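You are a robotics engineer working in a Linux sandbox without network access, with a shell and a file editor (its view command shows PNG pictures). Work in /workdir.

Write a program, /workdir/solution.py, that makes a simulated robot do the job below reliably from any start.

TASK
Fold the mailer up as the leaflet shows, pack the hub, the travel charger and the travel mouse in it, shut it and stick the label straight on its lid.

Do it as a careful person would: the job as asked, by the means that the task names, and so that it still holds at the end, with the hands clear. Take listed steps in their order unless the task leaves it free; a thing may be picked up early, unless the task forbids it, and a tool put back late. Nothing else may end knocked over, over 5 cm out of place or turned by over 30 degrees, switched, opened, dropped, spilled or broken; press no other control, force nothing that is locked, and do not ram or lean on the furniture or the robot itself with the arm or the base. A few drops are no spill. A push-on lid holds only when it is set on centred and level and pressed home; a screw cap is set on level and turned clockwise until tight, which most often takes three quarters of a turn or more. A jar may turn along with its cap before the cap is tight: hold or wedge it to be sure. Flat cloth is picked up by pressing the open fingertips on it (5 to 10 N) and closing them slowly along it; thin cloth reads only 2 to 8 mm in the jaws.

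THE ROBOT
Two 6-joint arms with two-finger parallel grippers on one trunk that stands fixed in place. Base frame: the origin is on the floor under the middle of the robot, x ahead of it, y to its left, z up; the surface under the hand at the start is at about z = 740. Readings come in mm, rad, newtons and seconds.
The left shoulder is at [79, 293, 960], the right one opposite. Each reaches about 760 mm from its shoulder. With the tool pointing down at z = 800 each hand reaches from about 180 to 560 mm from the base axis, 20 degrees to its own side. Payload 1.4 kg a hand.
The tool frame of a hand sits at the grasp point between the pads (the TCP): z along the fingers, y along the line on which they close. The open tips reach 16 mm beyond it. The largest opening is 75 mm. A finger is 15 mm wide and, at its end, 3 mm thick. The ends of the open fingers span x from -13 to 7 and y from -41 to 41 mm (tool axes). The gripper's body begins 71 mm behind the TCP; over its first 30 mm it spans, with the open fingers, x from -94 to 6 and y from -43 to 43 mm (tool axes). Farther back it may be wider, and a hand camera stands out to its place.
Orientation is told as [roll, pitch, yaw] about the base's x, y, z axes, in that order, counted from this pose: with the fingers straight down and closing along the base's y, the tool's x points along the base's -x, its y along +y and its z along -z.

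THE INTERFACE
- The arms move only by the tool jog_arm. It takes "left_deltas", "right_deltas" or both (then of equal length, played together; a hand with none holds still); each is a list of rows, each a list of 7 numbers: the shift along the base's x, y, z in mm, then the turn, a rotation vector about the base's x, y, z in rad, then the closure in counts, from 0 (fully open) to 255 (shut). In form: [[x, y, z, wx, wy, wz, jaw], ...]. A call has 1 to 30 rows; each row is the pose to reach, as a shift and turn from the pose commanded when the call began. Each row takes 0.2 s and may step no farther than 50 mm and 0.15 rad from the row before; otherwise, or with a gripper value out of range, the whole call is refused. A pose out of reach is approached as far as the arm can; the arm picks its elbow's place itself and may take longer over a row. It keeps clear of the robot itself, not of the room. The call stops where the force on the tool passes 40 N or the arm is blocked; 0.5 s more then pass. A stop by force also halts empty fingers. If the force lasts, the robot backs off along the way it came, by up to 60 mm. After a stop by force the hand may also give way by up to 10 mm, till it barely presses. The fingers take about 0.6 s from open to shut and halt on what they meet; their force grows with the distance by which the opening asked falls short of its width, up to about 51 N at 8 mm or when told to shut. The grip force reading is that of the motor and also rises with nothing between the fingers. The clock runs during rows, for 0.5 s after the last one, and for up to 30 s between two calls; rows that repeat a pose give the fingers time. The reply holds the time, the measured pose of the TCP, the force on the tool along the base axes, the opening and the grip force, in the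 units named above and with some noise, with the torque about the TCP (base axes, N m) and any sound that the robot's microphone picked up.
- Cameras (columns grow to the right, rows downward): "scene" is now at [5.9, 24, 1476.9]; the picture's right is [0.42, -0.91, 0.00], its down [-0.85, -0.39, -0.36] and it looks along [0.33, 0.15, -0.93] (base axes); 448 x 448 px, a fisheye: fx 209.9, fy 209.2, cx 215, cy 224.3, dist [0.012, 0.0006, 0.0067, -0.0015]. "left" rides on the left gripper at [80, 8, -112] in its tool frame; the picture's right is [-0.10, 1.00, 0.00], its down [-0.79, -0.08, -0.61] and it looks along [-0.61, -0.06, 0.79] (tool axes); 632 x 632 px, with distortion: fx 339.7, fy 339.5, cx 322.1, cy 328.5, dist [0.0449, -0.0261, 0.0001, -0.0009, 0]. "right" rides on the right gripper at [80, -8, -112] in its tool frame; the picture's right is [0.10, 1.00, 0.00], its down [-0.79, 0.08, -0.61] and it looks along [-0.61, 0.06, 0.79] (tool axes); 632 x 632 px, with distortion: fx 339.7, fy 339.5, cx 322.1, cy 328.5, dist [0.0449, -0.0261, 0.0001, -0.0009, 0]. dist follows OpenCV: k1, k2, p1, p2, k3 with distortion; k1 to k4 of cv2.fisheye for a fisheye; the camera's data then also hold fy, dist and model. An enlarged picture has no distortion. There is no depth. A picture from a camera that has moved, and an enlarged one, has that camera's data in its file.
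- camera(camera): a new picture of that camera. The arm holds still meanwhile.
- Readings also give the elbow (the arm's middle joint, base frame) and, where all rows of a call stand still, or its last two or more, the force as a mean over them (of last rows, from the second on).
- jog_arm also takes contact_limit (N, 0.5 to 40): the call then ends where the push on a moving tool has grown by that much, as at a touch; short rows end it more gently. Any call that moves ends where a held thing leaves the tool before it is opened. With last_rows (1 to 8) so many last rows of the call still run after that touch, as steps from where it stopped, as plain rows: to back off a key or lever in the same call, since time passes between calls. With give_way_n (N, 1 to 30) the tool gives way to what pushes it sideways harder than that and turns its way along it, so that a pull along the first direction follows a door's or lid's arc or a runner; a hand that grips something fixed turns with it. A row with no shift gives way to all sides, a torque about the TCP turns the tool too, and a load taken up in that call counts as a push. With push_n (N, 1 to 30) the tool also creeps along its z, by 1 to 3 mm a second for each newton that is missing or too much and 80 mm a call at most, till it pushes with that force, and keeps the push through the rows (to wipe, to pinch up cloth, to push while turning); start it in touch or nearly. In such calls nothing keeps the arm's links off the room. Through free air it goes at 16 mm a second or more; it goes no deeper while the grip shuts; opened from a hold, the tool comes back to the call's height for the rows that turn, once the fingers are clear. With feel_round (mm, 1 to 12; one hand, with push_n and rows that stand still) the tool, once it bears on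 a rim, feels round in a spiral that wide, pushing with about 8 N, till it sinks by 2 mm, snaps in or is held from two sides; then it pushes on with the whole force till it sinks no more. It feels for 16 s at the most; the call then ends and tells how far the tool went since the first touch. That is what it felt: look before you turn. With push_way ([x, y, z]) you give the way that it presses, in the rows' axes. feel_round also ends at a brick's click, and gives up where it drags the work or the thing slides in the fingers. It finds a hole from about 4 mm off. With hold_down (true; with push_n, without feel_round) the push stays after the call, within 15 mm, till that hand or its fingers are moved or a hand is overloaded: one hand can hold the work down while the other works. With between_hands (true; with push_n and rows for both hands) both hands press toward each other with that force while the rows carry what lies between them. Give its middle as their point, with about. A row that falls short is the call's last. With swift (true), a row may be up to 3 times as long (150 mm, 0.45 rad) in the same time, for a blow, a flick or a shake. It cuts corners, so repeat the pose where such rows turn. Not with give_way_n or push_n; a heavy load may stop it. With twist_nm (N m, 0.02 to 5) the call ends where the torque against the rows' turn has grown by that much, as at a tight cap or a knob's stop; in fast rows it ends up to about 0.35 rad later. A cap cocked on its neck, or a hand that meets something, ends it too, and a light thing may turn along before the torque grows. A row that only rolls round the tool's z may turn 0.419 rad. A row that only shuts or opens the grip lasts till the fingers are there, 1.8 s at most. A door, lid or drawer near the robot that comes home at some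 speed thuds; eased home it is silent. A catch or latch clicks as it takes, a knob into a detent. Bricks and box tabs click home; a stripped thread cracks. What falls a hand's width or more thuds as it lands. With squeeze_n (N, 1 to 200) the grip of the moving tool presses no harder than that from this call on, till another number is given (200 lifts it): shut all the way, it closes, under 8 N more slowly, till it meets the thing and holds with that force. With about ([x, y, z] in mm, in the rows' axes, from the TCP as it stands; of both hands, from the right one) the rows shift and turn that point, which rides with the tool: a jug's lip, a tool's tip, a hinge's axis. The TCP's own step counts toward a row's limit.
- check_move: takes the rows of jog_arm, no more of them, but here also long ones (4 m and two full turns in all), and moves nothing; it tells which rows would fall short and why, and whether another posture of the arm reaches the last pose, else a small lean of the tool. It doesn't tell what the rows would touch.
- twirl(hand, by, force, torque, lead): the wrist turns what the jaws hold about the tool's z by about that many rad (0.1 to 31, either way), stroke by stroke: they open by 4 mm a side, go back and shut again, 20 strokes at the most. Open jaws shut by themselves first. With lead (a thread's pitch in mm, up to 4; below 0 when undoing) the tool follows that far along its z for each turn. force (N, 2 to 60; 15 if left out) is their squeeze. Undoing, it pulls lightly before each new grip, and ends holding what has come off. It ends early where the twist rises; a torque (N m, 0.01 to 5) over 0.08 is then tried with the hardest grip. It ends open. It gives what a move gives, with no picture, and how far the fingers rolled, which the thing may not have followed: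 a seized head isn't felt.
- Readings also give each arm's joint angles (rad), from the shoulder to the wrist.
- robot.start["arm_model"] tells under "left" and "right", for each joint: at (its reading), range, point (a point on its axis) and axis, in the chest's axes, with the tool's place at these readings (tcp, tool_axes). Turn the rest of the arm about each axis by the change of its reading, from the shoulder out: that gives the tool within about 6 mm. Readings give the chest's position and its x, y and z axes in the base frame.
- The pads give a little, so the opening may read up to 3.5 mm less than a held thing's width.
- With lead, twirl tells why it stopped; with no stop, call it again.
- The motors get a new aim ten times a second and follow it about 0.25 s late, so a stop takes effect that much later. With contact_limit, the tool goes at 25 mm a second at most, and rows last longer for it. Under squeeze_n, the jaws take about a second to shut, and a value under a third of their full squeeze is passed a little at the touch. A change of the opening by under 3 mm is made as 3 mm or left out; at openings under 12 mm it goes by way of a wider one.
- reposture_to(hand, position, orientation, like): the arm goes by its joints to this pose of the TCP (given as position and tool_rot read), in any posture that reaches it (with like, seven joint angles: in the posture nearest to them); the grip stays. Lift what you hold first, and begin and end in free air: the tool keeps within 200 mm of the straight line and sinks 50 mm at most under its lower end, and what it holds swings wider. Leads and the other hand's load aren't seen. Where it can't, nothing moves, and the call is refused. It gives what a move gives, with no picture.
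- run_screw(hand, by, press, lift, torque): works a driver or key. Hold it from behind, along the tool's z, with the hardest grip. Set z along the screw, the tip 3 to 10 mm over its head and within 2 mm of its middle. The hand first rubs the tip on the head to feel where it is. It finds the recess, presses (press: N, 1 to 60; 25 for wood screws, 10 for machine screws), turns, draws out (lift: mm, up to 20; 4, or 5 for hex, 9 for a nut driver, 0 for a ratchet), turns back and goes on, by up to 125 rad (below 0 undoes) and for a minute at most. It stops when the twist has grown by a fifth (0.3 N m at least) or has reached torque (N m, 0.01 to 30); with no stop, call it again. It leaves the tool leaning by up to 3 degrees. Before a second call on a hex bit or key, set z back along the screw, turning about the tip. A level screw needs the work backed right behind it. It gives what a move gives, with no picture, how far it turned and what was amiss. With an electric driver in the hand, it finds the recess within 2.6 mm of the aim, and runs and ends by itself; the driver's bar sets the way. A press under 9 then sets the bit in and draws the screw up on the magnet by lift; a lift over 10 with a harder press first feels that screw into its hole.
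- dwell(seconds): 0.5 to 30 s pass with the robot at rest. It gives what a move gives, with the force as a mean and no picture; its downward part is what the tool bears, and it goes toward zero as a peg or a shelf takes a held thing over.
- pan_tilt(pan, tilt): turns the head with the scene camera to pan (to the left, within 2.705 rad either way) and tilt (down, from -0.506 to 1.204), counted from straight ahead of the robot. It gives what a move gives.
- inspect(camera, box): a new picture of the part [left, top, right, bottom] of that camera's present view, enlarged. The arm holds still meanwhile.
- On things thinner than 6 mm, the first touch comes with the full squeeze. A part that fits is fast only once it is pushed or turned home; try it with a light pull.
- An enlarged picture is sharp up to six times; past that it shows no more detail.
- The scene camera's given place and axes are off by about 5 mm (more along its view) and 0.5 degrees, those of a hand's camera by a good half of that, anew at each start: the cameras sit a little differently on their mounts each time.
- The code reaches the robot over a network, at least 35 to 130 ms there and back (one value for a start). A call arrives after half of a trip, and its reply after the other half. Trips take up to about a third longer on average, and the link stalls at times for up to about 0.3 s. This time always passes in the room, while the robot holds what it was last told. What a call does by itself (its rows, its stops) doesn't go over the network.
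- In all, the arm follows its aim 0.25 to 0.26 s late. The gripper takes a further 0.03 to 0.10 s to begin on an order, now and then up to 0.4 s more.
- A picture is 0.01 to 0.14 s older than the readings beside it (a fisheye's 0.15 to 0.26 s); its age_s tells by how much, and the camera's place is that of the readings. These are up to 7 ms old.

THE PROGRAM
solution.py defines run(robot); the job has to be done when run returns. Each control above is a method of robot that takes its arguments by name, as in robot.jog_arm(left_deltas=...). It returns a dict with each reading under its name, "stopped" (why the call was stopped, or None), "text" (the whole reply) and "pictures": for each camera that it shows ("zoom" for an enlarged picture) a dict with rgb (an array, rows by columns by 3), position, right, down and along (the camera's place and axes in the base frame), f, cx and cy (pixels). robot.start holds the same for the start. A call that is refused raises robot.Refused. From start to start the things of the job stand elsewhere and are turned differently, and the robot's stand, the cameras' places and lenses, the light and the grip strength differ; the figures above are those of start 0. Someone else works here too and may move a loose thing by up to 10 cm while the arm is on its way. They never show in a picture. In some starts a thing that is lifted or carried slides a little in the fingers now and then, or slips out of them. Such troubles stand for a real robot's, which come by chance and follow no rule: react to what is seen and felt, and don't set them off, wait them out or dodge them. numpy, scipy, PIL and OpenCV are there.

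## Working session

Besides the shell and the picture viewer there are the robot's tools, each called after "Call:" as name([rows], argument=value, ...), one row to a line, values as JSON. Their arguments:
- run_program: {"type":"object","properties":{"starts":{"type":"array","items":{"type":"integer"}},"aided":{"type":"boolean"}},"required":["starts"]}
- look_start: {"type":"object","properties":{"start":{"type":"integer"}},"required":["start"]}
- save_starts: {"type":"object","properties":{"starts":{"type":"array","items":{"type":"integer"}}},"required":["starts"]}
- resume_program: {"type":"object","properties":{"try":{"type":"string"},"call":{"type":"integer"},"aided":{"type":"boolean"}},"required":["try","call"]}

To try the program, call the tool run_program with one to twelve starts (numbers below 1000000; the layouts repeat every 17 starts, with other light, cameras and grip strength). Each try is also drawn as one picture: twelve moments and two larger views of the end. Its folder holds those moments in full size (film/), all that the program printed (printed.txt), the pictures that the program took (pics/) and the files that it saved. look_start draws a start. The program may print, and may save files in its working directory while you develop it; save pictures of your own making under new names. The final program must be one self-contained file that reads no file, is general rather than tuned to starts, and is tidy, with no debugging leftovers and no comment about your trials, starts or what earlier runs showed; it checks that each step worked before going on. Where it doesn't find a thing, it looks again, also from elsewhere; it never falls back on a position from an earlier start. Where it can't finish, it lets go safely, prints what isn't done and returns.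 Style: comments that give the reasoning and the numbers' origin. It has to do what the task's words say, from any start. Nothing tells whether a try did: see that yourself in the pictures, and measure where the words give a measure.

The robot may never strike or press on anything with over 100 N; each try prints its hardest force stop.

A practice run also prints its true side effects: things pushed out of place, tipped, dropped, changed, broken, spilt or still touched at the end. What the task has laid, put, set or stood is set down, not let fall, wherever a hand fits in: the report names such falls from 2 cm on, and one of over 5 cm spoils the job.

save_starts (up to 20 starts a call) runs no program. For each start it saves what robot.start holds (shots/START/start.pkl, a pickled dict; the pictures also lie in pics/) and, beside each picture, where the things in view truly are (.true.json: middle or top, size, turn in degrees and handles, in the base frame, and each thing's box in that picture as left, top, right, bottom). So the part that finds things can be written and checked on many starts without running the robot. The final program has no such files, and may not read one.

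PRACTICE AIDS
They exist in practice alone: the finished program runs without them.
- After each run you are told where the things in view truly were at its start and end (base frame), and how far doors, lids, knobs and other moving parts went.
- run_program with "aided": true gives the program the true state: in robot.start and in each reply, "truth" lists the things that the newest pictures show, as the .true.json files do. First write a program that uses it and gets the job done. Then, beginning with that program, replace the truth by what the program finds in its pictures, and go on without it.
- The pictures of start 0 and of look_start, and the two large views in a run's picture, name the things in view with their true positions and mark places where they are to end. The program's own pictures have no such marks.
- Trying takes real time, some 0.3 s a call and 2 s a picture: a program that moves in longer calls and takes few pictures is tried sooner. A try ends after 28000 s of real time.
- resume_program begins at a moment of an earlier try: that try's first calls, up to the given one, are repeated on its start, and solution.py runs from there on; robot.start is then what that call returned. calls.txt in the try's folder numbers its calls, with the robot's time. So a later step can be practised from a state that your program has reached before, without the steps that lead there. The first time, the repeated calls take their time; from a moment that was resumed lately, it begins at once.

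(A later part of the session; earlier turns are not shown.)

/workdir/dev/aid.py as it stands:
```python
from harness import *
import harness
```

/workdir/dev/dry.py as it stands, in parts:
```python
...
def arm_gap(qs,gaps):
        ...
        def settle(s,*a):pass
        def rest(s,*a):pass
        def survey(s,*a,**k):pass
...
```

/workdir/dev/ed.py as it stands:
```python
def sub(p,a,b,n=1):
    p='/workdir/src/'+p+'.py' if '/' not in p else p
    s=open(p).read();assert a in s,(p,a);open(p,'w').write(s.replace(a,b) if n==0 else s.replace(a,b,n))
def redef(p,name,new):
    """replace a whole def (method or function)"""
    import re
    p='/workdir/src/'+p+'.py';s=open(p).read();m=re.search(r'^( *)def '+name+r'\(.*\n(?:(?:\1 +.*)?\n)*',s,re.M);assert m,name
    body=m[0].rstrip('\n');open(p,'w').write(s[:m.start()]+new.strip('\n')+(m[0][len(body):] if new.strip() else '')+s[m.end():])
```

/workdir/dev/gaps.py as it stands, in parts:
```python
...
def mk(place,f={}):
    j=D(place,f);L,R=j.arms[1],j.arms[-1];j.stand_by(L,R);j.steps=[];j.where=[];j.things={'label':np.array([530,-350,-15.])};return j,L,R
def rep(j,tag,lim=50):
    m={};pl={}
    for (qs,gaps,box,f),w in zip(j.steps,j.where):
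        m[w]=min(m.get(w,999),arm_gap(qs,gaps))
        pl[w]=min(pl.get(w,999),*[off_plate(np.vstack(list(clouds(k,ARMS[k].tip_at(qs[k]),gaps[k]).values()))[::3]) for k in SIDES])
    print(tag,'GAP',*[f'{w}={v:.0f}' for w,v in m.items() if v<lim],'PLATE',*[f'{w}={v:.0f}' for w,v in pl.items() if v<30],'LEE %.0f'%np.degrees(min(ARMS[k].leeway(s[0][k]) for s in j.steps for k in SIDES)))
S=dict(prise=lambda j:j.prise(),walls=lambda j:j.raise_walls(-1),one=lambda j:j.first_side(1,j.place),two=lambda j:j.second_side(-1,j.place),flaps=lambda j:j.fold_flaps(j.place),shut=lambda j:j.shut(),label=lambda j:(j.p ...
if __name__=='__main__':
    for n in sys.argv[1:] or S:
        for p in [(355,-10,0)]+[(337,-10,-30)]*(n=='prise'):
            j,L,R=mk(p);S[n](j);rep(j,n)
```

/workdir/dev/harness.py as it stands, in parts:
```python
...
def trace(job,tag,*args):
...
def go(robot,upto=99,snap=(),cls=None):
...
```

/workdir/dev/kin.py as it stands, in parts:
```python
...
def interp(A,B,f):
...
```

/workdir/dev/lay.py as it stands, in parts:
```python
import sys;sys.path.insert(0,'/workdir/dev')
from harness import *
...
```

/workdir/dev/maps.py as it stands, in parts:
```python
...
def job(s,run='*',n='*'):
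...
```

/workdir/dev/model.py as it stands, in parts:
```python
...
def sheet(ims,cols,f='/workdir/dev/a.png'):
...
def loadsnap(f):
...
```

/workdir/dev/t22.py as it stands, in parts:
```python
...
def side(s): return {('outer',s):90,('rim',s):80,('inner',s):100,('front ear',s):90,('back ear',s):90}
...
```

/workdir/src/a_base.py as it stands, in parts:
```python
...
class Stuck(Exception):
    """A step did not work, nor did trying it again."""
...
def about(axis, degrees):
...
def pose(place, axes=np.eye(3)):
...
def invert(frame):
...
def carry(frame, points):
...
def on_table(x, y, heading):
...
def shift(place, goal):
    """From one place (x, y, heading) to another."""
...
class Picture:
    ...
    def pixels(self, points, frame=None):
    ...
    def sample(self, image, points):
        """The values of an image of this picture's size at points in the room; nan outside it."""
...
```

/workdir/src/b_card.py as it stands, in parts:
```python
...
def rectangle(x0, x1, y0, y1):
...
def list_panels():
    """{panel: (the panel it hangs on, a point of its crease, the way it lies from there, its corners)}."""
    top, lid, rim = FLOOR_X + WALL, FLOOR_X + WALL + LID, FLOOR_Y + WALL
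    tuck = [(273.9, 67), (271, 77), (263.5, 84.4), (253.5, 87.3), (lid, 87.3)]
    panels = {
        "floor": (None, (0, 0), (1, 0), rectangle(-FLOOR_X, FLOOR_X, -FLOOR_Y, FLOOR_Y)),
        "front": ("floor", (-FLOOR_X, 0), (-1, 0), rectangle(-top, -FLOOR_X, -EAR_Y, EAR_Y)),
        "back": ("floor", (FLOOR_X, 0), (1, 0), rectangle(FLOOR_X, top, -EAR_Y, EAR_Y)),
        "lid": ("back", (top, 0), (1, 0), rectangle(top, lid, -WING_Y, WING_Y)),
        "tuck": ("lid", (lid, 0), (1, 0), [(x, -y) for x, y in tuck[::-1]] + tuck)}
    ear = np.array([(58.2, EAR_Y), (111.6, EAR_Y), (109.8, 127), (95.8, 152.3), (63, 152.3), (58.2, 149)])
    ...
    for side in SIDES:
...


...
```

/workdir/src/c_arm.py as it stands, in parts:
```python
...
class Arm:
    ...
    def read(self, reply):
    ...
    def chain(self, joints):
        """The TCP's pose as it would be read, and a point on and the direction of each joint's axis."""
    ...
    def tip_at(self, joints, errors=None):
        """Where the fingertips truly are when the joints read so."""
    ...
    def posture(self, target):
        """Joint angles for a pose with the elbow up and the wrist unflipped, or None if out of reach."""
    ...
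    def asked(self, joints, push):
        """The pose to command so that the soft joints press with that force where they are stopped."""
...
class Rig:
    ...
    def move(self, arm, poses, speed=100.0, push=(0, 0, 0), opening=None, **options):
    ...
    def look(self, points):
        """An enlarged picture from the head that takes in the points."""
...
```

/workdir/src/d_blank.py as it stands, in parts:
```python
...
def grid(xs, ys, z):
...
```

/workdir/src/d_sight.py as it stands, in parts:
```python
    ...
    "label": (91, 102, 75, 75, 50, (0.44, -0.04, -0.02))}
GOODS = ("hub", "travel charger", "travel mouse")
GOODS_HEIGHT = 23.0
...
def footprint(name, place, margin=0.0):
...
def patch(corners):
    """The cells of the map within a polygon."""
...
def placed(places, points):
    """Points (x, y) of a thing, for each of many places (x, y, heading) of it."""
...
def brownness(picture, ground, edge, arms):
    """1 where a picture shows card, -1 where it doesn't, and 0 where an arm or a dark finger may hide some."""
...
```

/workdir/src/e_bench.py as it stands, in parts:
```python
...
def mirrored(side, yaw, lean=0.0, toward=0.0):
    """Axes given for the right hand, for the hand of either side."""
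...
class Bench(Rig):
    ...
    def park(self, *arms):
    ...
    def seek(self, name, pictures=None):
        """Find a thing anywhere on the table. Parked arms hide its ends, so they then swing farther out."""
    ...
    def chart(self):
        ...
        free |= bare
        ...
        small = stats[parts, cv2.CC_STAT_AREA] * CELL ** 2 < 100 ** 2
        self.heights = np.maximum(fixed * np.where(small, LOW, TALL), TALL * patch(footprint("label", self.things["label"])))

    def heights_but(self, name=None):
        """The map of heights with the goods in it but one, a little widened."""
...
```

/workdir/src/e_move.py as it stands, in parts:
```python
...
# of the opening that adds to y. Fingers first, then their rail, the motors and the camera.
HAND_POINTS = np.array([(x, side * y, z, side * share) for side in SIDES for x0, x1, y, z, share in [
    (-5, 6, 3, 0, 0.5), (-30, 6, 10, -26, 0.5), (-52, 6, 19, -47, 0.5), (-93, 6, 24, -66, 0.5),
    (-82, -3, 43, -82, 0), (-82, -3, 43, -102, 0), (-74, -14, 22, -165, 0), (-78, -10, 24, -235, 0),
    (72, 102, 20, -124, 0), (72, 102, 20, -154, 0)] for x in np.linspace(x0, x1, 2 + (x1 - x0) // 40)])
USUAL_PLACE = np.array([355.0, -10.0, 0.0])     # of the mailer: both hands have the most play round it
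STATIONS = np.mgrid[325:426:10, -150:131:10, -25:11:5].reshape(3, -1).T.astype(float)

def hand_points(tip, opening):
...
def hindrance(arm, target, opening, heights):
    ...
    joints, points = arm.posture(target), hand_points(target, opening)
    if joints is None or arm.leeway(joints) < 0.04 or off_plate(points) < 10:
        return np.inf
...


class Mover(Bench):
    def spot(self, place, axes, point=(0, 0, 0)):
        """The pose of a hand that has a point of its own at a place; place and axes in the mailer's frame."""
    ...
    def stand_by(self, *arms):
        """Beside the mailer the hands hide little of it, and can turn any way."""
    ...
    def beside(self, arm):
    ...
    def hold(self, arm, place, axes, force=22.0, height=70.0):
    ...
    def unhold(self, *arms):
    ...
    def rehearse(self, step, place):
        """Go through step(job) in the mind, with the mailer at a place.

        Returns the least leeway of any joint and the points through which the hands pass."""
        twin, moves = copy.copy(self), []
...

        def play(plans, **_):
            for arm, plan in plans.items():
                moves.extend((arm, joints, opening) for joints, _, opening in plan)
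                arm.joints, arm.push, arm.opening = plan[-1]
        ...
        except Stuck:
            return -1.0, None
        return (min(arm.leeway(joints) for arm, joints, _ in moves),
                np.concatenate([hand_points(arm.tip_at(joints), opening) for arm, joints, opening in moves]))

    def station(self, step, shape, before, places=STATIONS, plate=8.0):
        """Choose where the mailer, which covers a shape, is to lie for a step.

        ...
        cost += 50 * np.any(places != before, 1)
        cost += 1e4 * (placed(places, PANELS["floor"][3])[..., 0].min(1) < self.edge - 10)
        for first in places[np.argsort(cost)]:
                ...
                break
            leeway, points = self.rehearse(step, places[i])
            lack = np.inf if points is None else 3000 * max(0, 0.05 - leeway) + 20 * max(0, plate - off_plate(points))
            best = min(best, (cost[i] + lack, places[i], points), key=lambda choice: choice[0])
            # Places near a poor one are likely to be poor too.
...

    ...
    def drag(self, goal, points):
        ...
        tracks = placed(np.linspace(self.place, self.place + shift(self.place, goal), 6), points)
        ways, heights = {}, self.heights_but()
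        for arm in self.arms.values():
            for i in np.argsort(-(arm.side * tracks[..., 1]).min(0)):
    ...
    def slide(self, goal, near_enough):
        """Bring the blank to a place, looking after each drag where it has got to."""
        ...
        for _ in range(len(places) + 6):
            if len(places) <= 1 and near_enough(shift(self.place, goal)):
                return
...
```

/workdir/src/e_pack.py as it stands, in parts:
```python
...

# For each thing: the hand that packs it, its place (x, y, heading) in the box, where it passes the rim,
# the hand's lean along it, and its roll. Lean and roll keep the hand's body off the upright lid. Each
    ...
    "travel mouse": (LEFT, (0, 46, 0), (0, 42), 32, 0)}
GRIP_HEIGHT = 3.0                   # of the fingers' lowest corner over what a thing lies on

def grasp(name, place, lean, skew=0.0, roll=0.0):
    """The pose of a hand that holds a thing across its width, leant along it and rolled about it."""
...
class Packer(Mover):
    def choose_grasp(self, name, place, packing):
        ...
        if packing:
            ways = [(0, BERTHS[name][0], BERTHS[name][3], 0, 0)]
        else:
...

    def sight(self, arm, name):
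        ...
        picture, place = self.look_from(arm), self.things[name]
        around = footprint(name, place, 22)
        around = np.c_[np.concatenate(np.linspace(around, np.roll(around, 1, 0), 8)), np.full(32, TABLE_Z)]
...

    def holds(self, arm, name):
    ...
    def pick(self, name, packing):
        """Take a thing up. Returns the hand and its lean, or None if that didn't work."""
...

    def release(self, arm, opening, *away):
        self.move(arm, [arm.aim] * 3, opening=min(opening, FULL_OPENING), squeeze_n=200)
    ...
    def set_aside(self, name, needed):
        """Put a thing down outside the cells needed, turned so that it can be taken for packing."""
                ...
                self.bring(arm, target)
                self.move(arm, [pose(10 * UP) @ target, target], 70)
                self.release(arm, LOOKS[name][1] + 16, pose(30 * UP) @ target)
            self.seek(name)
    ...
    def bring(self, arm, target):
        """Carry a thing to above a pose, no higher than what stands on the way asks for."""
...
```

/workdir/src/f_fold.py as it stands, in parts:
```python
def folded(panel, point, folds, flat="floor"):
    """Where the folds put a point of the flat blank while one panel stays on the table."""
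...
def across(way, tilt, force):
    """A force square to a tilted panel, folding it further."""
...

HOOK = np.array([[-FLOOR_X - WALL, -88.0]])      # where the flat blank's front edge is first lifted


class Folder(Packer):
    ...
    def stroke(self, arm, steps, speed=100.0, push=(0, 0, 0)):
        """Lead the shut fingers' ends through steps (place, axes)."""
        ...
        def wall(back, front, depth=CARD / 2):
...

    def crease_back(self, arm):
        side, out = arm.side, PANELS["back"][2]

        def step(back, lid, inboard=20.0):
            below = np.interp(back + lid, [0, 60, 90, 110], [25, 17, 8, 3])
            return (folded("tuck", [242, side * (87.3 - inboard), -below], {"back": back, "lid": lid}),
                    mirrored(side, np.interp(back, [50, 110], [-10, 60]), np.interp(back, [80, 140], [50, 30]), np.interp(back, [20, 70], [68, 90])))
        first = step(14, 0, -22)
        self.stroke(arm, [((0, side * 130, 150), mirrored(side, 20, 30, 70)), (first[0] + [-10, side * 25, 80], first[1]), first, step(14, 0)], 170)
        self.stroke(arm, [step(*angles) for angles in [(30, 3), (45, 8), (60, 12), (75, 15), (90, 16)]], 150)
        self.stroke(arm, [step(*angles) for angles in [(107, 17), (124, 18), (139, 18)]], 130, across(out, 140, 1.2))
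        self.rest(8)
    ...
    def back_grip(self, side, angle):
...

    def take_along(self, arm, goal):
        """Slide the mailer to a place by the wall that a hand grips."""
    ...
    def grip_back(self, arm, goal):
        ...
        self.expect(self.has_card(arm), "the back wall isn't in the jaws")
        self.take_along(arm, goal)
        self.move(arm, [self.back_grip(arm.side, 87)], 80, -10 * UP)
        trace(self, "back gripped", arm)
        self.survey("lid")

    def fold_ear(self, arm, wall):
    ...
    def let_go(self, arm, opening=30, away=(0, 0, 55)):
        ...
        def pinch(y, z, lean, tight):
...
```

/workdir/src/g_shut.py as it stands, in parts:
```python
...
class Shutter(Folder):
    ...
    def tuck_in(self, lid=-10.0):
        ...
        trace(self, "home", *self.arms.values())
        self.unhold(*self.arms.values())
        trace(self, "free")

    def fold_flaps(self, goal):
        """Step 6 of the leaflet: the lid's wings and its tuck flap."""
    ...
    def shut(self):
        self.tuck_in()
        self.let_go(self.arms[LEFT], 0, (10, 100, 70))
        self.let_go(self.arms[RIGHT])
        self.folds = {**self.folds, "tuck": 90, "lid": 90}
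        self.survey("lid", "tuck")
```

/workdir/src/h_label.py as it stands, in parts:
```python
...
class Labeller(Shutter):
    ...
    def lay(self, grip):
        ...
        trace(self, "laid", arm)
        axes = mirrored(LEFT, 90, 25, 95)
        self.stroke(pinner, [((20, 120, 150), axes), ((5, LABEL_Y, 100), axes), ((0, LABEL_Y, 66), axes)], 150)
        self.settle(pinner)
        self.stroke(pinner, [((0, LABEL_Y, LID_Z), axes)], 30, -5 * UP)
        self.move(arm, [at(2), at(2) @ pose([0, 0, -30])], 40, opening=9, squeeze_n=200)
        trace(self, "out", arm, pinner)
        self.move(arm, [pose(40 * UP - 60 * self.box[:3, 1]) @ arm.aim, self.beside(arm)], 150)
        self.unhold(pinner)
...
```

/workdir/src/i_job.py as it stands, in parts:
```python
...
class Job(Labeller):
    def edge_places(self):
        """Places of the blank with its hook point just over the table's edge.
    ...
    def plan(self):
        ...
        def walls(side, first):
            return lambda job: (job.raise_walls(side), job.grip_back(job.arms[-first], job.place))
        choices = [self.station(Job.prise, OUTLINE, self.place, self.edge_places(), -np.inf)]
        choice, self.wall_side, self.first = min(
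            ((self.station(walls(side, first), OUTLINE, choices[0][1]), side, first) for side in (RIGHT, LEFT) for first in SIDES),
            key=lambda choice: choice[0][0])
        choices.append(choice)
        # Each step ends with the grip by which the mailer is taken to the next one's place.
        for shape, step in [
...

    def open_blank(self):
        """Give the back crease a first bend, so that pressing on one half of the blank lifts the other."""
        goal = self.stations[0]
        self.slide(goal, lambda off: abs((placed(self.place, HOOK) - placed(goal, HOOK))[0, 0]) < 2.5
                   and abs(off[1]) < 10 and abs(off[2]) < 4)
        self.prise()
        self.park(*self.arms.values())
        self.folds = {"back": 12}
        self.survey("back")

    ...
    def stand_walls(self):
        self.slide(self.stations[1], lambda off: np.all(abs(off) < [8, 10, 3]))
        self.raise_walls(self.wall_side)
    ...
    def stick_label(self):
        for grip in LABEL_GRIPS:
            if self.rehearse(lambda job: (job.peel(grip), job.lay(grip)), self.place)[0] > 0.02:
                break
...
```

```bash
cd /workdir/dev && cat > /tmp/e1.py <<'E'
import sys;sys.path.insert(0,'/workdir/dev')
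from ed import *
sub('b_card','"floor": (None, (0, 0), (1, 0),','"floor": (None, (FLOOR_X, 0), (-1, 0),')
sub('e_move','''HAND_POINTS = np.array([(x, side * y, z, side * share) for side in SIDES for x0, x1, y, z, share in [
    (-5, 6, 3, 0, 0.5), (-30, 6, 10, -26, 0.5), (-52, 6, 19, -47, 0.5), (-93, 6, 24, -66, 0.5),
    (-82, -3, 43, -82, 0), (-82, -3, 43, -102, 0), (-74, -14, 22, -165, 0), (-78, -10, 24, -235, 0),
    (72, 102, 20, -124, 0), (72, 102, 20, -154, 0)] for x in np.linspace(x0, x1, 2 + (x1 - x0) // 40)])''',
'''HAND_POINTS = np.array([(x, side * y, z, side * share) for side in SIDES for x0, x1, y, z, share in [
    (-5, 6, 3, 0, 0.5), (-30, 6, 10, -26, 0.5), (-52, 6, 19, -47, 0.5), (-93, 6, 24, -66, 0.5),
    (-93, 6, 24, -82, 0.5), (-82, -3, 43, -82, 0), (-82, -3, 43, -102, 0), (-82, -3, 15, -102, 0),
    (-92, -14, 24, -135, 0), (-78, -10, 28, -168, 0), (-78, -10, 28, -200, 0), (-78, -10, 28, -235, 0),
    (72, 102, 20, -124, 0), (72, 102, 20, -154, 0)] for x in np.linspace(x0, x1, 2 + (x1 - x0) // 25)])''')
redef('e_move','off_plate','''
def off_plate(tcp, opening):
    """How far a hand keeps from the plate that carries the arms. The robot judges that by the pose it reads."""
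    x, _, z = hand_points(tcp @ TIP, opening).T
    return np.max([x - 158, z - 855, 790 - z], 0).min()
''')
sub('e_move','off_plate(points) < 10:','off_plate(arm.chain(joints)[0], opening) < 12:')
sub('e_move','''        Returns the least leeway of any joint and the points through which the hands pass."""''','''        Returns a cost for coming near a joint's limit or the robot's plate, and the points that the hands pass."""''')
sub('e_move','moves.extend((arm, joints, opening) for joints, _, opening in plan)','moves.extend((arm, *step) for step in plan)')
sub('e_move','''            return -1.0, None
        return (min(arm.leeway(joints) for arm, joints, _ in moves),
                np.concatenate([hand_points(arm.tip_at(joints), opening) for arm, joints, opening in moves]))''',
'''            return np.inf, None
        leeway = min(arm.leeway(joints) for arm, joints, _, _ in moves)
        plate = min(off_plate(arm.asked(joints, push), opening) for arm, joints, push, opening in moves)
        return (3000 * max(0, 0.05 - leeway) + 20 * max(0, 14 - plate),
                np.concatenate([hand_points(arm.tip_at(joints), opening) for arm, joints, _, opening in moves]))''')
sub('e_move','places=STATIONS, plate=8.0):','places=STATIONS):')
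sub('e_move','''            leeway, points = self.rehearse(step, places[i])
            lack = np.inf if points is None else 3000 * max(0, 0.05 - leeway) + 20 * max(0, plate - off_plate(points))
''','''            lack, points = self.rehearse(step, places[i])
''')
sub('e_move','< self.edge - 10)','< self.edge - OVERHANG - 1)')
sub('e_move','STATIONS = np','OVERHANG = 18.0                     # of the floor at the table\'s edge, to tip the blank; it would fall at 110\nSTATIONS = np')
sub('e_move','''        ways, heights = {}, self.heights_but()
''','''        # A fingertip creeps over the card by 2 mm and a sixth of its way, so it starts that much behind.
        tracks += (tracks - tracks.mean(0)) * (0.17 + 2 / (np.linalg.norm(tracks[5] - tracks[0], axis=1)[:, None] + 1))
        ways, heights = {}, self.heights_but()
''')
sub('e_move','self.survey("back")','self.survey("floor", "back")')
sub('e_bench','TALL * patch(footprint("label", self.things["label"])))','TALL * patch(placed(self.things["label"], FEEDER)))')
sub('d_sight','GOODS = (','FEEDER = rectangle(-46, 98, -60, 60)        # with the label on it, from the label\'s middle\nGOODS = (')
sub('f_fold','''HOOK = np.array([[-FLOOR_X - WALL, -88.0]])      # where the flat blank's front edge is first lifted
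''','''def under_tuck(side, back, lid, inboard=20.0):
    """The step that has a hand's shut fingers under the tuck flap, from its side."""
    below = np.interp(back + lid, [0, 60, 90, 110], [25, 17, 8, 3])
    return (folded("tuck", [242, side * (87.3 - inboard), -below], {"back": back, "lid": lid}),
            mirrored(side, np.interp(back, [50, 110], [-10, 60]), np.interp(back, [80, 140], [50, 30]),
                     np.interp(back, [20, 70], [68, 90])))
''')
redef('f_fold','prise','''
    def reach_under(self, arm):
        place, axes = under_tuck(arm.side, 14, 0, -22)
        self.stroke(arm, [((0, arm.side * 150, 150), mirrored(arm.side, 20, 30, 70)), (place + [-10, arm.side * 25, 80], axes),
                          (place, axes), under_tuck(arm.side, 14, 0)], 170)

    def prise(self, side):
        """Tip the blank over the table's edge, put a finger under its raised end, and bend the back crease with that."""
        arm, holder = self.arms[side], self.arms[-side]
        # The card tips till it meets the finger's outer face, by 25 degrees at most.
        lever = pose([self.edge - 22, self.place[1] - side * 60, TABLE_Z - 5], mirrored(-side, 85, 38, 145))
        self.stand_by(holder, arm)
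        self.hop({holder: (pose([12, 0, 25]) @ lever, 0)}, 60)
        self.move(holder, [pose(12 * UP) @ lever, lever], 30, [(0, 0, 0), -3 * UP])
        trace(self, "tipped", holder)
        self.reach_under(arm)
        trace(self, "under", arm)
        self.move(holder, [pose([4, 0, 15]) @ lever, pose([30, 0, 45]) @ lever], 50)
        self.hold(holder, (15, -side * 40), mirrored(-side, 90, 30, 95), 14, 50)
        self.stroke(arm, [under_tuck(side, 30, 3), under_tuck(side, 44, 8)], 120)
        self.rest(3)
        trace(self, "prised", arm)
        self.stroke(arm, [under_tuck(side, 28, 2), under_tuck(side, 12, 0), under_tuck(side, 12, 0, -40)], 120)
        self.unhold(holder)
''')
redef('f_fold','crease_back','''
    def crease_back(self, arm):
        def steps(*angles):
            return [under_tuck(arm.side, *pair) for pair in angles]
        self.reach_under(arm)
        self.stroke(arm, steps((30, 3), (45, 8), (60, 12), (75, 15), (90, 16)), 150)
        self.stroke(arm, steps((107, 17), (124, 18), (139, 18)), 130, across(PANELS["back"][2], 140, 1.2))
        self.rest(8)
        trace(self, "back over", arm)
        self.stroke(arm, steps((120, 14), (100, 9), (80, 3), (68, 0), (68, 0, -50)), 170)
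''')
redef('f_fold','take_along','''
    def take_along(self, arm, grip, goal):
        """Slide the mailer to a place by the wall that a hand grips, and press it on the table there."""
        for last in (False, False, True):
            self.move(arm, [grip], 80, -10 * UP)
            self.survey("lid")
            held, way = invert(self.box) @ grip, shift(self.place, goal)
            if last or np.all(abs(way) < [6, 6, 3]):
                return
            self.move(arm, [on_table(*(self.place + share * way)) @ held for share in np.linspace(0, 1, 5)], 80)
            self.place, grip = self.place + way, arm.aim
''')
sub('f_fold','''        self.take_along(arm, goal)
        self.move(arm, [self.back_grip(arm.side, 87)], 80, -10 * UP)
        trace(self, "back gripped", arm)
        self.survey("lid")
''','''        self.take_along(arm, self.back_grip(arm.side, 87), goal)
        trace(self, "back gripped", arm)
''')
sub('f_fold','''        self.take_along(arm, goal)
        self.move(arm, [arm.aim], 80, -10 * UP)
        trace(self, "front gripped", arm)
        self.survey("lid")
''','''        self.take_along(arm, target, goal)
        trace(self, "front gripped", arm)
''')
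redef('i_job','edge_places','')
sub('i_job','''        choices = [self.station(Job.prise, OUTLINE, self.place, self.edge_places(), -np.inf)]
        choice, self.wall_side, self.first = min(
            ((self.station(walls(side, first), OUTLINE, choices[0][1]), side, first) for side in (RIGHT, LEFT) for first in SIDES),
            key=lambda choice: choice[0][0])
        choices.append(choice)
''','''        brink = np.array([(self.edge + FLOOR_X - OVERHANG, y, 0) for y in range(-150, 131, 10)])
        ways = {side: self.station(lambda job: job.prise(side), OUTLINE, self.place, brink) for side in (RIGHT, LEFT)}
        self.prise_side = min(ways, key=lambda way: ways[way][0])
        choices = [ways[self.prise_side]]
        ways = {(side, first): self.station(walls(side, first), OUTLINE, choices[0][1]) for side in (RIGHT, LEFT) for first in SIDES}
        self.wall_side, self.first = min(ways, key=lambda way: ways[way][0])
        choices.append(ways[self.wall_side, self.first])
''')
redef('i_job','open_blank','''
    def open_blank(self):
        """Give the back crease a first bend, so that pressing on one half of the blank lifts the other."""
        self.slide(self.stations[0], [6, 12, 3])
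        self.prise(self.prise_side)
        self.park(*self.arms.values())
        self.folds = {"floor": 4, "back": 14}
        self.survey("floor", "back")
''')
sub('i_job','lambda off: np.all(abs(off) < [8, 10, 3]))','[8, 10, 3])')
sub('e_move','near_enough(shift(self.place, goal))','np.all(abs(shift(self.place, goal)) < near_enough)')
sub('i_job','self.place)[0] > 0.02:','self.place)[0] < 90:')
E
python3 /tmp/e1.py && sed -i "s/prise=lambda j:j.prise()/prise=lambda j:j.prise(-1)/; s/for p in \[(355,-10,0)\]+\[(337,-10,-30)\]\*(n=='prise')/for p in [(288 if n=='prise' else 355,-10,0)]/; s/off_plate(np.vstack(list(clouds(k,ARMS\[k\].tip_at(qs\[k\]),gaps\[k\]).values()))\[::3\])/off_plate(ARMS[k].chain(qs[k])[0],gaps[k])/" gaps.py && python3 gaps.py
```

```text
Traceback (most recent call last):
  File "/workdir/dev/gaps.py", line 15, in <module>
    j,L,R=mk(p);S[n](j);rep(j,n)
                ~~~~^^^
  File "/workdir/dev/gaps.py", line 11, in <lambda>
    S=dict(prise=lambda j:j.prise(-1),walls=lambda j:j.raise_walls(-1),one=lambda j:j.first_side(1,j.place),two=lambda j:j.second_side(-1,j.place),flaps=lambda j:j.fold_flaps(j.place),shut=lambda j:j.shut(),label=lambda j:(j.peel((1,0,50)),j.lay((1,0,50))))
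                          ~~~~~~~^^^^
  File "/workdir/src/f_fold.py", line 55, in prise
    lever = pose([self.edge - 22, self.place[1] - side * 60, TABLE_Z - 5], mirrored(-side, 85, 38, 145))
                  ~~~~~~~~~~^~~~
TypeError: unsupported operand type(s) for -: 'NoneType' and 'int'
```

```bash
cd /workdir/dev && sed -i "s/j=D(place,f);L,R/j=D(place,f);j.edge=250.;L,R/" gaps.py && python3 gaps.py; cat label_lay.txt | head -40
```

```text
prise GAP PLATE LEE 33
walls GAP crease_front:87=49 crease_front:91=45 crease_front:94=49 PLATE crease_front:78=24 LEE 18
one GAP PLATE right_front:188=14 right_front:191=14 LEE 9
two GAP let_go:195=40 PLATE LEE 9
flaps GAP crease_tuck:23=45 crease_tuck:26=46 PLATE LEE 6
shut GAP unhold:81=33 PLATE LEE 18
label GAP lay:56=27 lay:58=23 lay:59=19 lay:61=1 PLATE LEE 35
import sys;sys.path.insert(0,'/workdir/dev')
from aid import *
@safe
def run(robot):
    j,fresh=begin(robot,Aided);L,R=j.arms[LEFT],j.arms[RIGHT]
    def see(t):
        keep(j,j.look_from(R),t);tlog(j,'label');state(j,t,R)
    def lay(a,tilt=35,roll=0): return j.spot((45.5-60.7*cos(a)-15*cos(tilt),41-21,57.5+60.7*sin(a)+15*sin(tilt)),about([1,0,0],roll)@hand(90,90-tilt,0))
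    j.move(R,[pose(15*UP)@lay(49,35,-6)],80);j.settle(R);see('near')
    j.move(R,[lay(45,35,-5),lay(30,35,-2)],30);see('a30')
    j.move(R,[lay(15),lay(2)],30);see('a0')
    ck(j,'laid')
    j.move(R,[pose([0,-6,0])@lay(2)],30);see('side')
    j.move(R,[lay(2)],30)
    ax=mirrored(LEFT,90,25,95)
    j.stroke(L,[((20,120,150),ax),((5,-21,100),ax),((0,-21,66),ax)],150);j.settle(L)
    j.stroke(L,[((0,-21,57),ax)],30,-5*UP);see('pinned')
    j.move(R,[lay(2),lay(2)@pose([0,0,-30])],40,opening=9);see('out')
    j.unhold(L);see('free')
    j.let_go(L,0,(0,50,30));j.let_go(R);snap(j,'sv',120,(0,0,57));tlog(j,'label')
    ck(j,'x')
```

```bash
cd /workdir/dev && cat > t29.py <<'E'
from gaps import *
import itertools
res=[]
for yaw,lean,tw in itertools.product((70,90,110),(15,25,35),(95,115,135,155)):
    g=[];lee=[]
    for place in [(335,-10,0),(385,-40,0),(385,40,-10)]:
        j,L,R=mk(place)
        q=ARMS[1].posture(j.spot((5,LABEL_Y,LID_Z),mirrored(1,yaw,lean,tw)));q2=ARMS[1].posture(j.spot((30,LABEL_Y+41,100),mirrored(1,yaw,lean,tw)));q3=ARMS[1].posture(j.spot((30,LABEL_Y-41,80),mirrored(1,yaw,lean,tw)))
        if q is None or q2 is None or q3 is None: lee.append(-9);continue
        lee.append(np.degrees(min(map(ARMS[1].leeway,(q,q2,q3)))))
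        if place[0]==335 or place[1]==-40:
          for grip in [(1,0,55),(1,30,45),(-1,0,55),(-1,30,45)]:
            r=ARMS[-1].posture(j.box@pose([0,LABEL_Y,LID_Z])@pinch(grip,45.5-60.7-15*sin(grip[2]),41,2+15*cos(grip[2])))
            g.append(-1 if r is None else round(arm_gap({1:q,-1:r},{1:0,-1:9})))
    res.append((min([x for x in g if x>=0]+[99]),yaw,lean,tw,g,np.round(lee)))
for r in sorted([r for r in res if r[5].min()>0],key=lambda r:-r[0])[:12]: print(r)
E
python3 t29.py
```

```text
(26, 70, 35, 115, [31, 26, -1, 42, 31, 26, -1, 42], array([35., 10., 12.]))
(24, 90, 35, 115, [28, 24, -1, 38, 28, 24, -1, 38], array([37., 21., 15.]))
(20, 110, 35, 115, [28, 20, -1, 37, 28, 20, -1, 37], array([39., 27., 17.]))
(18, 70, 25, 95, [29, 18, -1, 37, 29, 18, -1, 37], array([45., 31., 32.]))
(17, 70, 35, 95, [24, 17, -1, 40, 24, 17, -1, 40], array([55., 47., 36.]))
(16, 90, 35, 95, [21, 16, -1, 36, 21, 16, -1, 36], array([57., 49., 38.]))
(15, 90, 25, 95, [25, 15, -1, 31, 25, 15, -1, 31], array([47., 34., 35.]))
(14, 90, 15, 95, [30, 14, -1, 27, 30, 14, -1, 27], array([33.,  8., 30.]))
(12, 110, 25, 115, [29, 12, -1, 31, 29, 12, -1, 31], array([35., 17., 21.]))
(3, 110, 15, 95, [28, 3, -1, 14, 28, 3, -1, 14], array([36., 20., 32.]))
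(1, 110, 25, 95, [24, 1, -1, 30, 24, 1, -1, 30], array([49., 38., 28.]))
(1, 110, 35, 95, [20, 1, -1, 35, 20, 1, -1, 35], array([48., 48., 25.]))
```

```bash
cd /workdir/dev && ls ../runs/080_start1/snaps/*.png | tail -12 | xargs -n1 basename | tr '\n' ' '; cat > t30.py <<'E'
from maps import *
j=job(1,'080');ims=[]
for f in sorted(glob.glob('/workdir/runs/080_start1/snaps/*survey.png'))[-3:]+glob.glob('/workdir/runs/080_start1/snaps/*exc.png'):
    d=loadsnap(f);p=d['pic'];b=brownness(p,j.ground,j.edge,[]);B=on_table(*d['place'])
    print([round(np.mean(p.sample(b,carry(B,grid(v[1][0]+np.arange(-10,11,2),v[1][1]+np.arange(-14,15,2),19)))<=0),2) for v in BERTHS.values()])
    u,v=p.pixels(B[:3,3]+[0,0,30]).astype(int);h=int(p.data['f']*.19)
    ims+=[cv2.resize(x[max(v-h,0):v+h,max(u-h,0):u+h],(300,300)) for x in(p.rgb[...,::-1],np.dstack([b*127+127]*3).astype('u1'))]
sheet(ims[::2]+ims[1::2],4)
E
python3 t30.py
```

```text
0216_survey.png 0221_survey.png 0246_survey.png 0250_survey.png 0255_sight.png 0294_survey.png 0297_sight.png 0320_survey.png 0323_sight.png 0361_exc.png 0362_exc_l.png 0363_exc_r.png [np.float64(0.0), np.float64(0.0), np.float64(0.0)]
[np.float64(1.0), np.float64(0.0), np.float64(0.0)]
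[np.float64(1.0), np.float64(1.0), np.float64(0.0)]
[np.float64(1.0), np.float64(1.0), np.float64(1.0)]
```

View /workdir/dev/a.png

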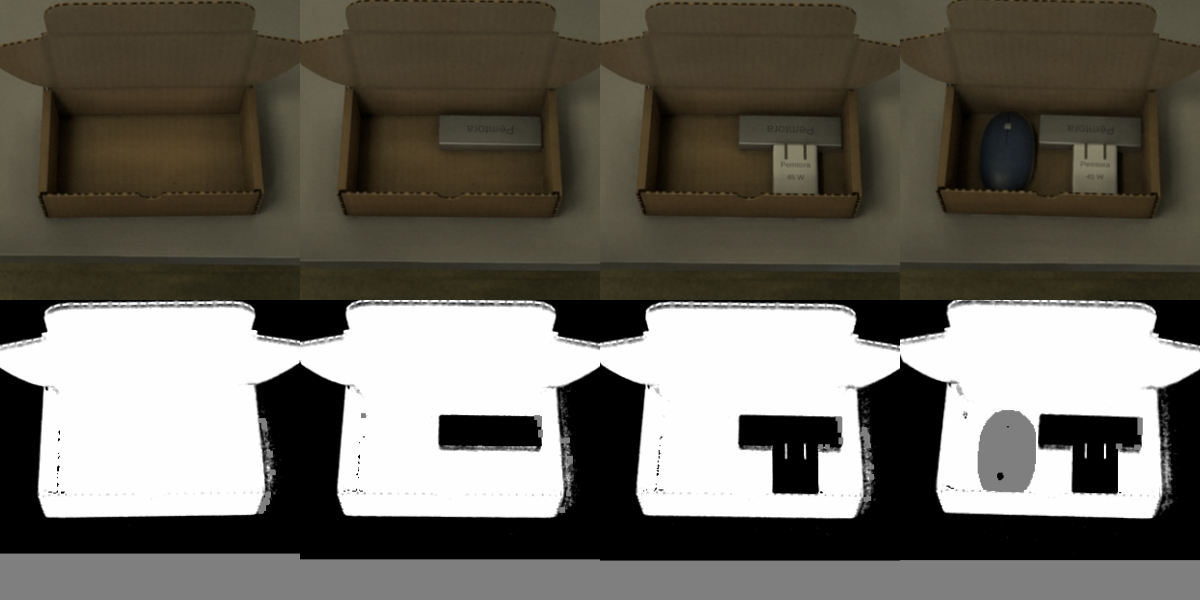

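```bash
cd /workdir/dev && cat > /tmp/e2.py <<'E'
import sys;sys.path.insert(0,'/workdir/dev')
from ed import *
s=open('/workdir/src/e_pack.py').read()
a=s.index('# For each thing');b=s.index('GRIP_HEIGHT =')
open('/workdir/src/e_pack.py','w').write(s[:a]+'''# For each thing: the hand that packs it, that hand's lean along it and roll about it, its heading in the
# box, and the places where it passes the rim, lands and stays. Lean and roll keep the hand off the upright
# lid. All three end toward the back, as the tuck flap needs 3 mm inside the front wall.
Berth = namedtuple("Berth", "side lean roll heading entry landing place")
BERTHS = {
    "hub": Berth(LEFT, 22, 18, -90, (12, -26), (30, -41), (31, -42)),
    "travel charger": Berth(RIGHT, 22, 0, 0, (-10, -40), (-20, -43), (-15, -43)),
    "travel mouse": Berth(LEFT, 32, 0, 0, (0, 42), (0, 46), (2, 46))}
'''+s[b:])
sub('a_base','import re\n','import re\nfrom collections import namedtuple\n')
sub('e_pack','BERTHS[name][0]','BERTHS[name].side',0)
sub('e_pack','BERTHS[name][3]','BERTHS[name].lean',0)
sub('e_pack','around = footprint(name, place, 22)','around = footprint(name, place, 22 + LOOKS[name][2] * 0.8)')
sub('e_pack','''                self.move(arm, [pose(10 * UP) @ target, target], 70)
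''','''                self.move(arm, [pose(14 * UP) @ target], 70)
                self.lower(arm, target)
''')
sub('e_pack','    def release(','''    def lower(self, arm, target):
        """Go down the last bit to a pose. Returns False where the thing, slid in the fingers, lands early."""
        for height in (7, 0):
            self.move(arm, [pose(height * UP) @ target], 40)
            if arm.tip[2, 3] - arm.aim[2, 3] > 6:
                self.move(arm, [arm.tip], 40)
                return False
        return True

    def release(''')
redef('e_pack','pack','''
    def filled(self):
        """The area of what isn't card in the box, as far as the head sees over the front wall."""
        self.park(*self.arms.values())
        self.survey("lid")
        points = carry(self.box, grid(np.arange(-34, 51, 2), np.arange(-88, 89, 2), 19)).reshape(-1, 3)
        picture = self.look(points)
        return 4 * np.sum(picture.sample(brownness(picture, self.ground, self.edge, []), points) <= 0)

    def pack(self, name):
        berth, before = BERTHS[name], self.filled()

        def at(x, y, z):
            tilted = pose([x, y, CARD + z + LOOKS[name][1] / 2 * sin(berth.roll)],
                          about(UP, berth.heading) @ about([1, 0, 0], berth.roll))
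            return self.box @ tilted @ invert(on_table(0, 0, 0)) @ grasp(name, (0, 0, 0), berth.lean)
        for _ in range(5):
            self.set_aside(name, patch(placed(self.place, rectangle(-110, 110, -170, 170))))
            if self.pick(name, True):
                arm, over = self.arms[berth.side], (-20, berth.entry[1], 70)
                self.bring(arm, at(0, arm.side * 230, -CARD))
                self.survey("lid")
                self.move(arm, [at(0, arm.side * 200, 70), at(-20, arm.side * 150, 70), at(*over), at(*berth.entry, 62)], 120)
                self.settle(arm)
                trace(self, "over", arm)
                if self.holds(arm, name):
                    self.move(arm, [at(*berth.entry, 40), at(*berth.landing, 26), at(*berth.landing, 14)], 40)
                    if self.lower(arm, at(*berth.landing, 0)):
                        self.move(arm, [at(*berth.place, 0)], 30)
                    trace(self, "down", arm)
                    self.release(arm, arm.gap + 9, at(*berth.place, 26), at(*berth.entry, 60), pose(20 * UP) @ at(*over))
                self.stand_by(arm)
            # The least that shows of a thing is the charger's 2000 square mm.
            if self.filled() > before + 900:
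                del self.things[name]
                return
            self.seek(name)
        raise Stuck(f"the {name} doesn't get into the box")
''')
sub('h_label','axes = mirrored(LEFT, 90, 25, 95)','axes = mirrored(LEFT, 70, 35, 105)')
sub('h_label','[((20, 120, 150), axes), ((5, LABEL_Y, 100), axes), ((0, LABEL_Y, 66), axes)]','[((30, 120, 130), axes), ((25, LABEL_Y, 90), axes), ((22, LABEL_Y, 68), axes)]')
sub('h_label','[((0, LABEL_Y, LID_Z), axes)]','[((22, LABEL_Y, LID_Z), axes)]')
sub('h_label','[pose(40 * UP - 60 * self.box[:3, 1]) @ arm.aim, self.beside(arm)]','[pose(10 * UP - 180 * self.box[:3, 1]) @ arm.aim, self.beside(arm)]')
sub('g_shut','''        self.unhold(*self.arms.values())
        trace(self, "free")

    def fold_flaps''','''        self.move(backer, [backer.tip, self.spot((85, 20, 35), behind), self.spot((85, 190, 90), behind)], 150)
        self.unhold(arm)
        trace(self, "free")

    def fold_flaps''')
sub('g_shut','''        self.let_go(self.arms[LEFT], 0, (10, 100, 70))
        self.let_go(self.arms[RIGHT])
''','''        self.let_go(self.arms[RIGHT], 43)
        self.stand_by(self.arms[LEFT])
''')
E
python3 /tmp/e2.py && python3 gaps.py shut label && python3 t25.py /workdir/dev/a.png 0 2 3 4 5 8
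```

```text
shut GAP PLATE LEE 17
label GAP lay:56=47 lay:58=43 lay:59=39 PLATE LEE 15
0   1 1 (219.00,[242.5 -10.    0. ]) (65.00,[345. -10.   0.]) (15.00,[345. -10.   0.]) (82.00,[365.   0.   0.]) (18.00,[365.   0.   0.]) 10s
      travel charger inf 4.0 right (0, 0, 0) [ 288.  -360.   -54.7]
2   -1 1 (228.00,[236.5 -10.    0. ]) (65.00,[355. -10.  -5.]) (15.00,[355. -10.  -5.]) (83.00,[355. -10.  10.]) (30.00,[355. -10.  10.]) 25s
      travel mouse 0 0.0 left (20, 0, 0) [540.  252.   -5.7]
      travel charger 0 0.0 right (20, 0, 0) [ 284.  -344.   -51.2]
      hub 0 0.0 left (20, 0, 0) [444.  332.    4.7]
3   -1 1 (223.00,[239.5 -10.    0. ]) (65.00,[355. -10.  -5.]) (50.00,[355. -10.  -5.]) (94.00,[355.  20.  10.]) (42.00,[355.  20.  10.]) 25s
      travel mouse 0 0.0 left (20, 0, 0) [536.  212.  -10.5]
      travel charger inf 11.5 right (0, 15, 0) [ 260.  -436.   -74.2]
      hub 0 0.0 left (20, 0, 0) [428.  348.  -32.6]
4   1 -1 (151.00,[287.5 -10.    0. ]) (60.00,[355.   0.   0.]) (178.00,[335. 110.  10.]) (50.00,[355. -10.   0.]) (0.00,[355. -10.   0.]) 20s
      travel mouse 0 0.0 left (20, 0, 0) [532.  344.   45.3]
      hub 0 0.0 left (20, 0, 0) [476.  432.   57.6]
5   -1 -1 (234.00,[232.5 -10.    0. ]) (229.00,[335.  90.  -5.]) (182.00,[355. 120.   5.]) (50.00,[355. -10.   0.]) (0.00,[355. -10.   0.]) 26s
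      travel mouse 0 0.0 left (20, 0, 0) [512.  468.  -19.6]
      hub 0 0.0 left (20, 0, 0) [396.  444.   63.2]
8   -1 -1 (226.00,[237.5 -10.    0. ]) (65.00,[355. -10.  -5.]) (130.00,[375.  60.   5.]) (65.00,[355. -10.  -5.]) (15.00,[355. -10.  -5.]) 24s
      travel charger 75 4.0 right (0, 0, 0) [ 276.  -448.   -74.4]
      hub 0 0.0 left (20, 0, 0) [300.  476.   36.3]
```

View /workdir/dev/a.png

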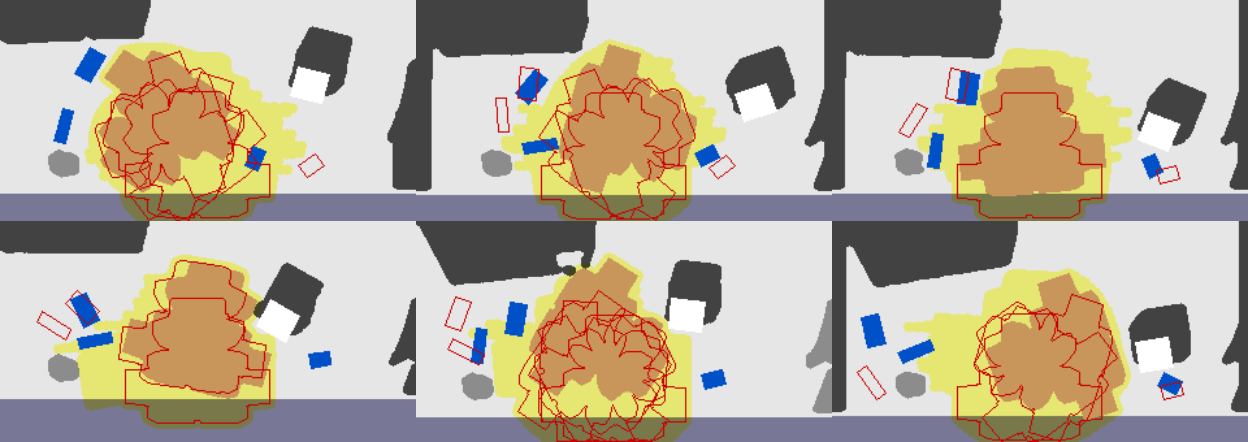

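```bash
cd /workdir
cat > solution.py <<'E'
import sys;sys.path.insert(0,'/workdir/dev')
from aid import *
@safe
def run(robot): go(robot,snap={'tipped','prised','stuck','peeled','laid'})
E
```

```text
(no output)
```

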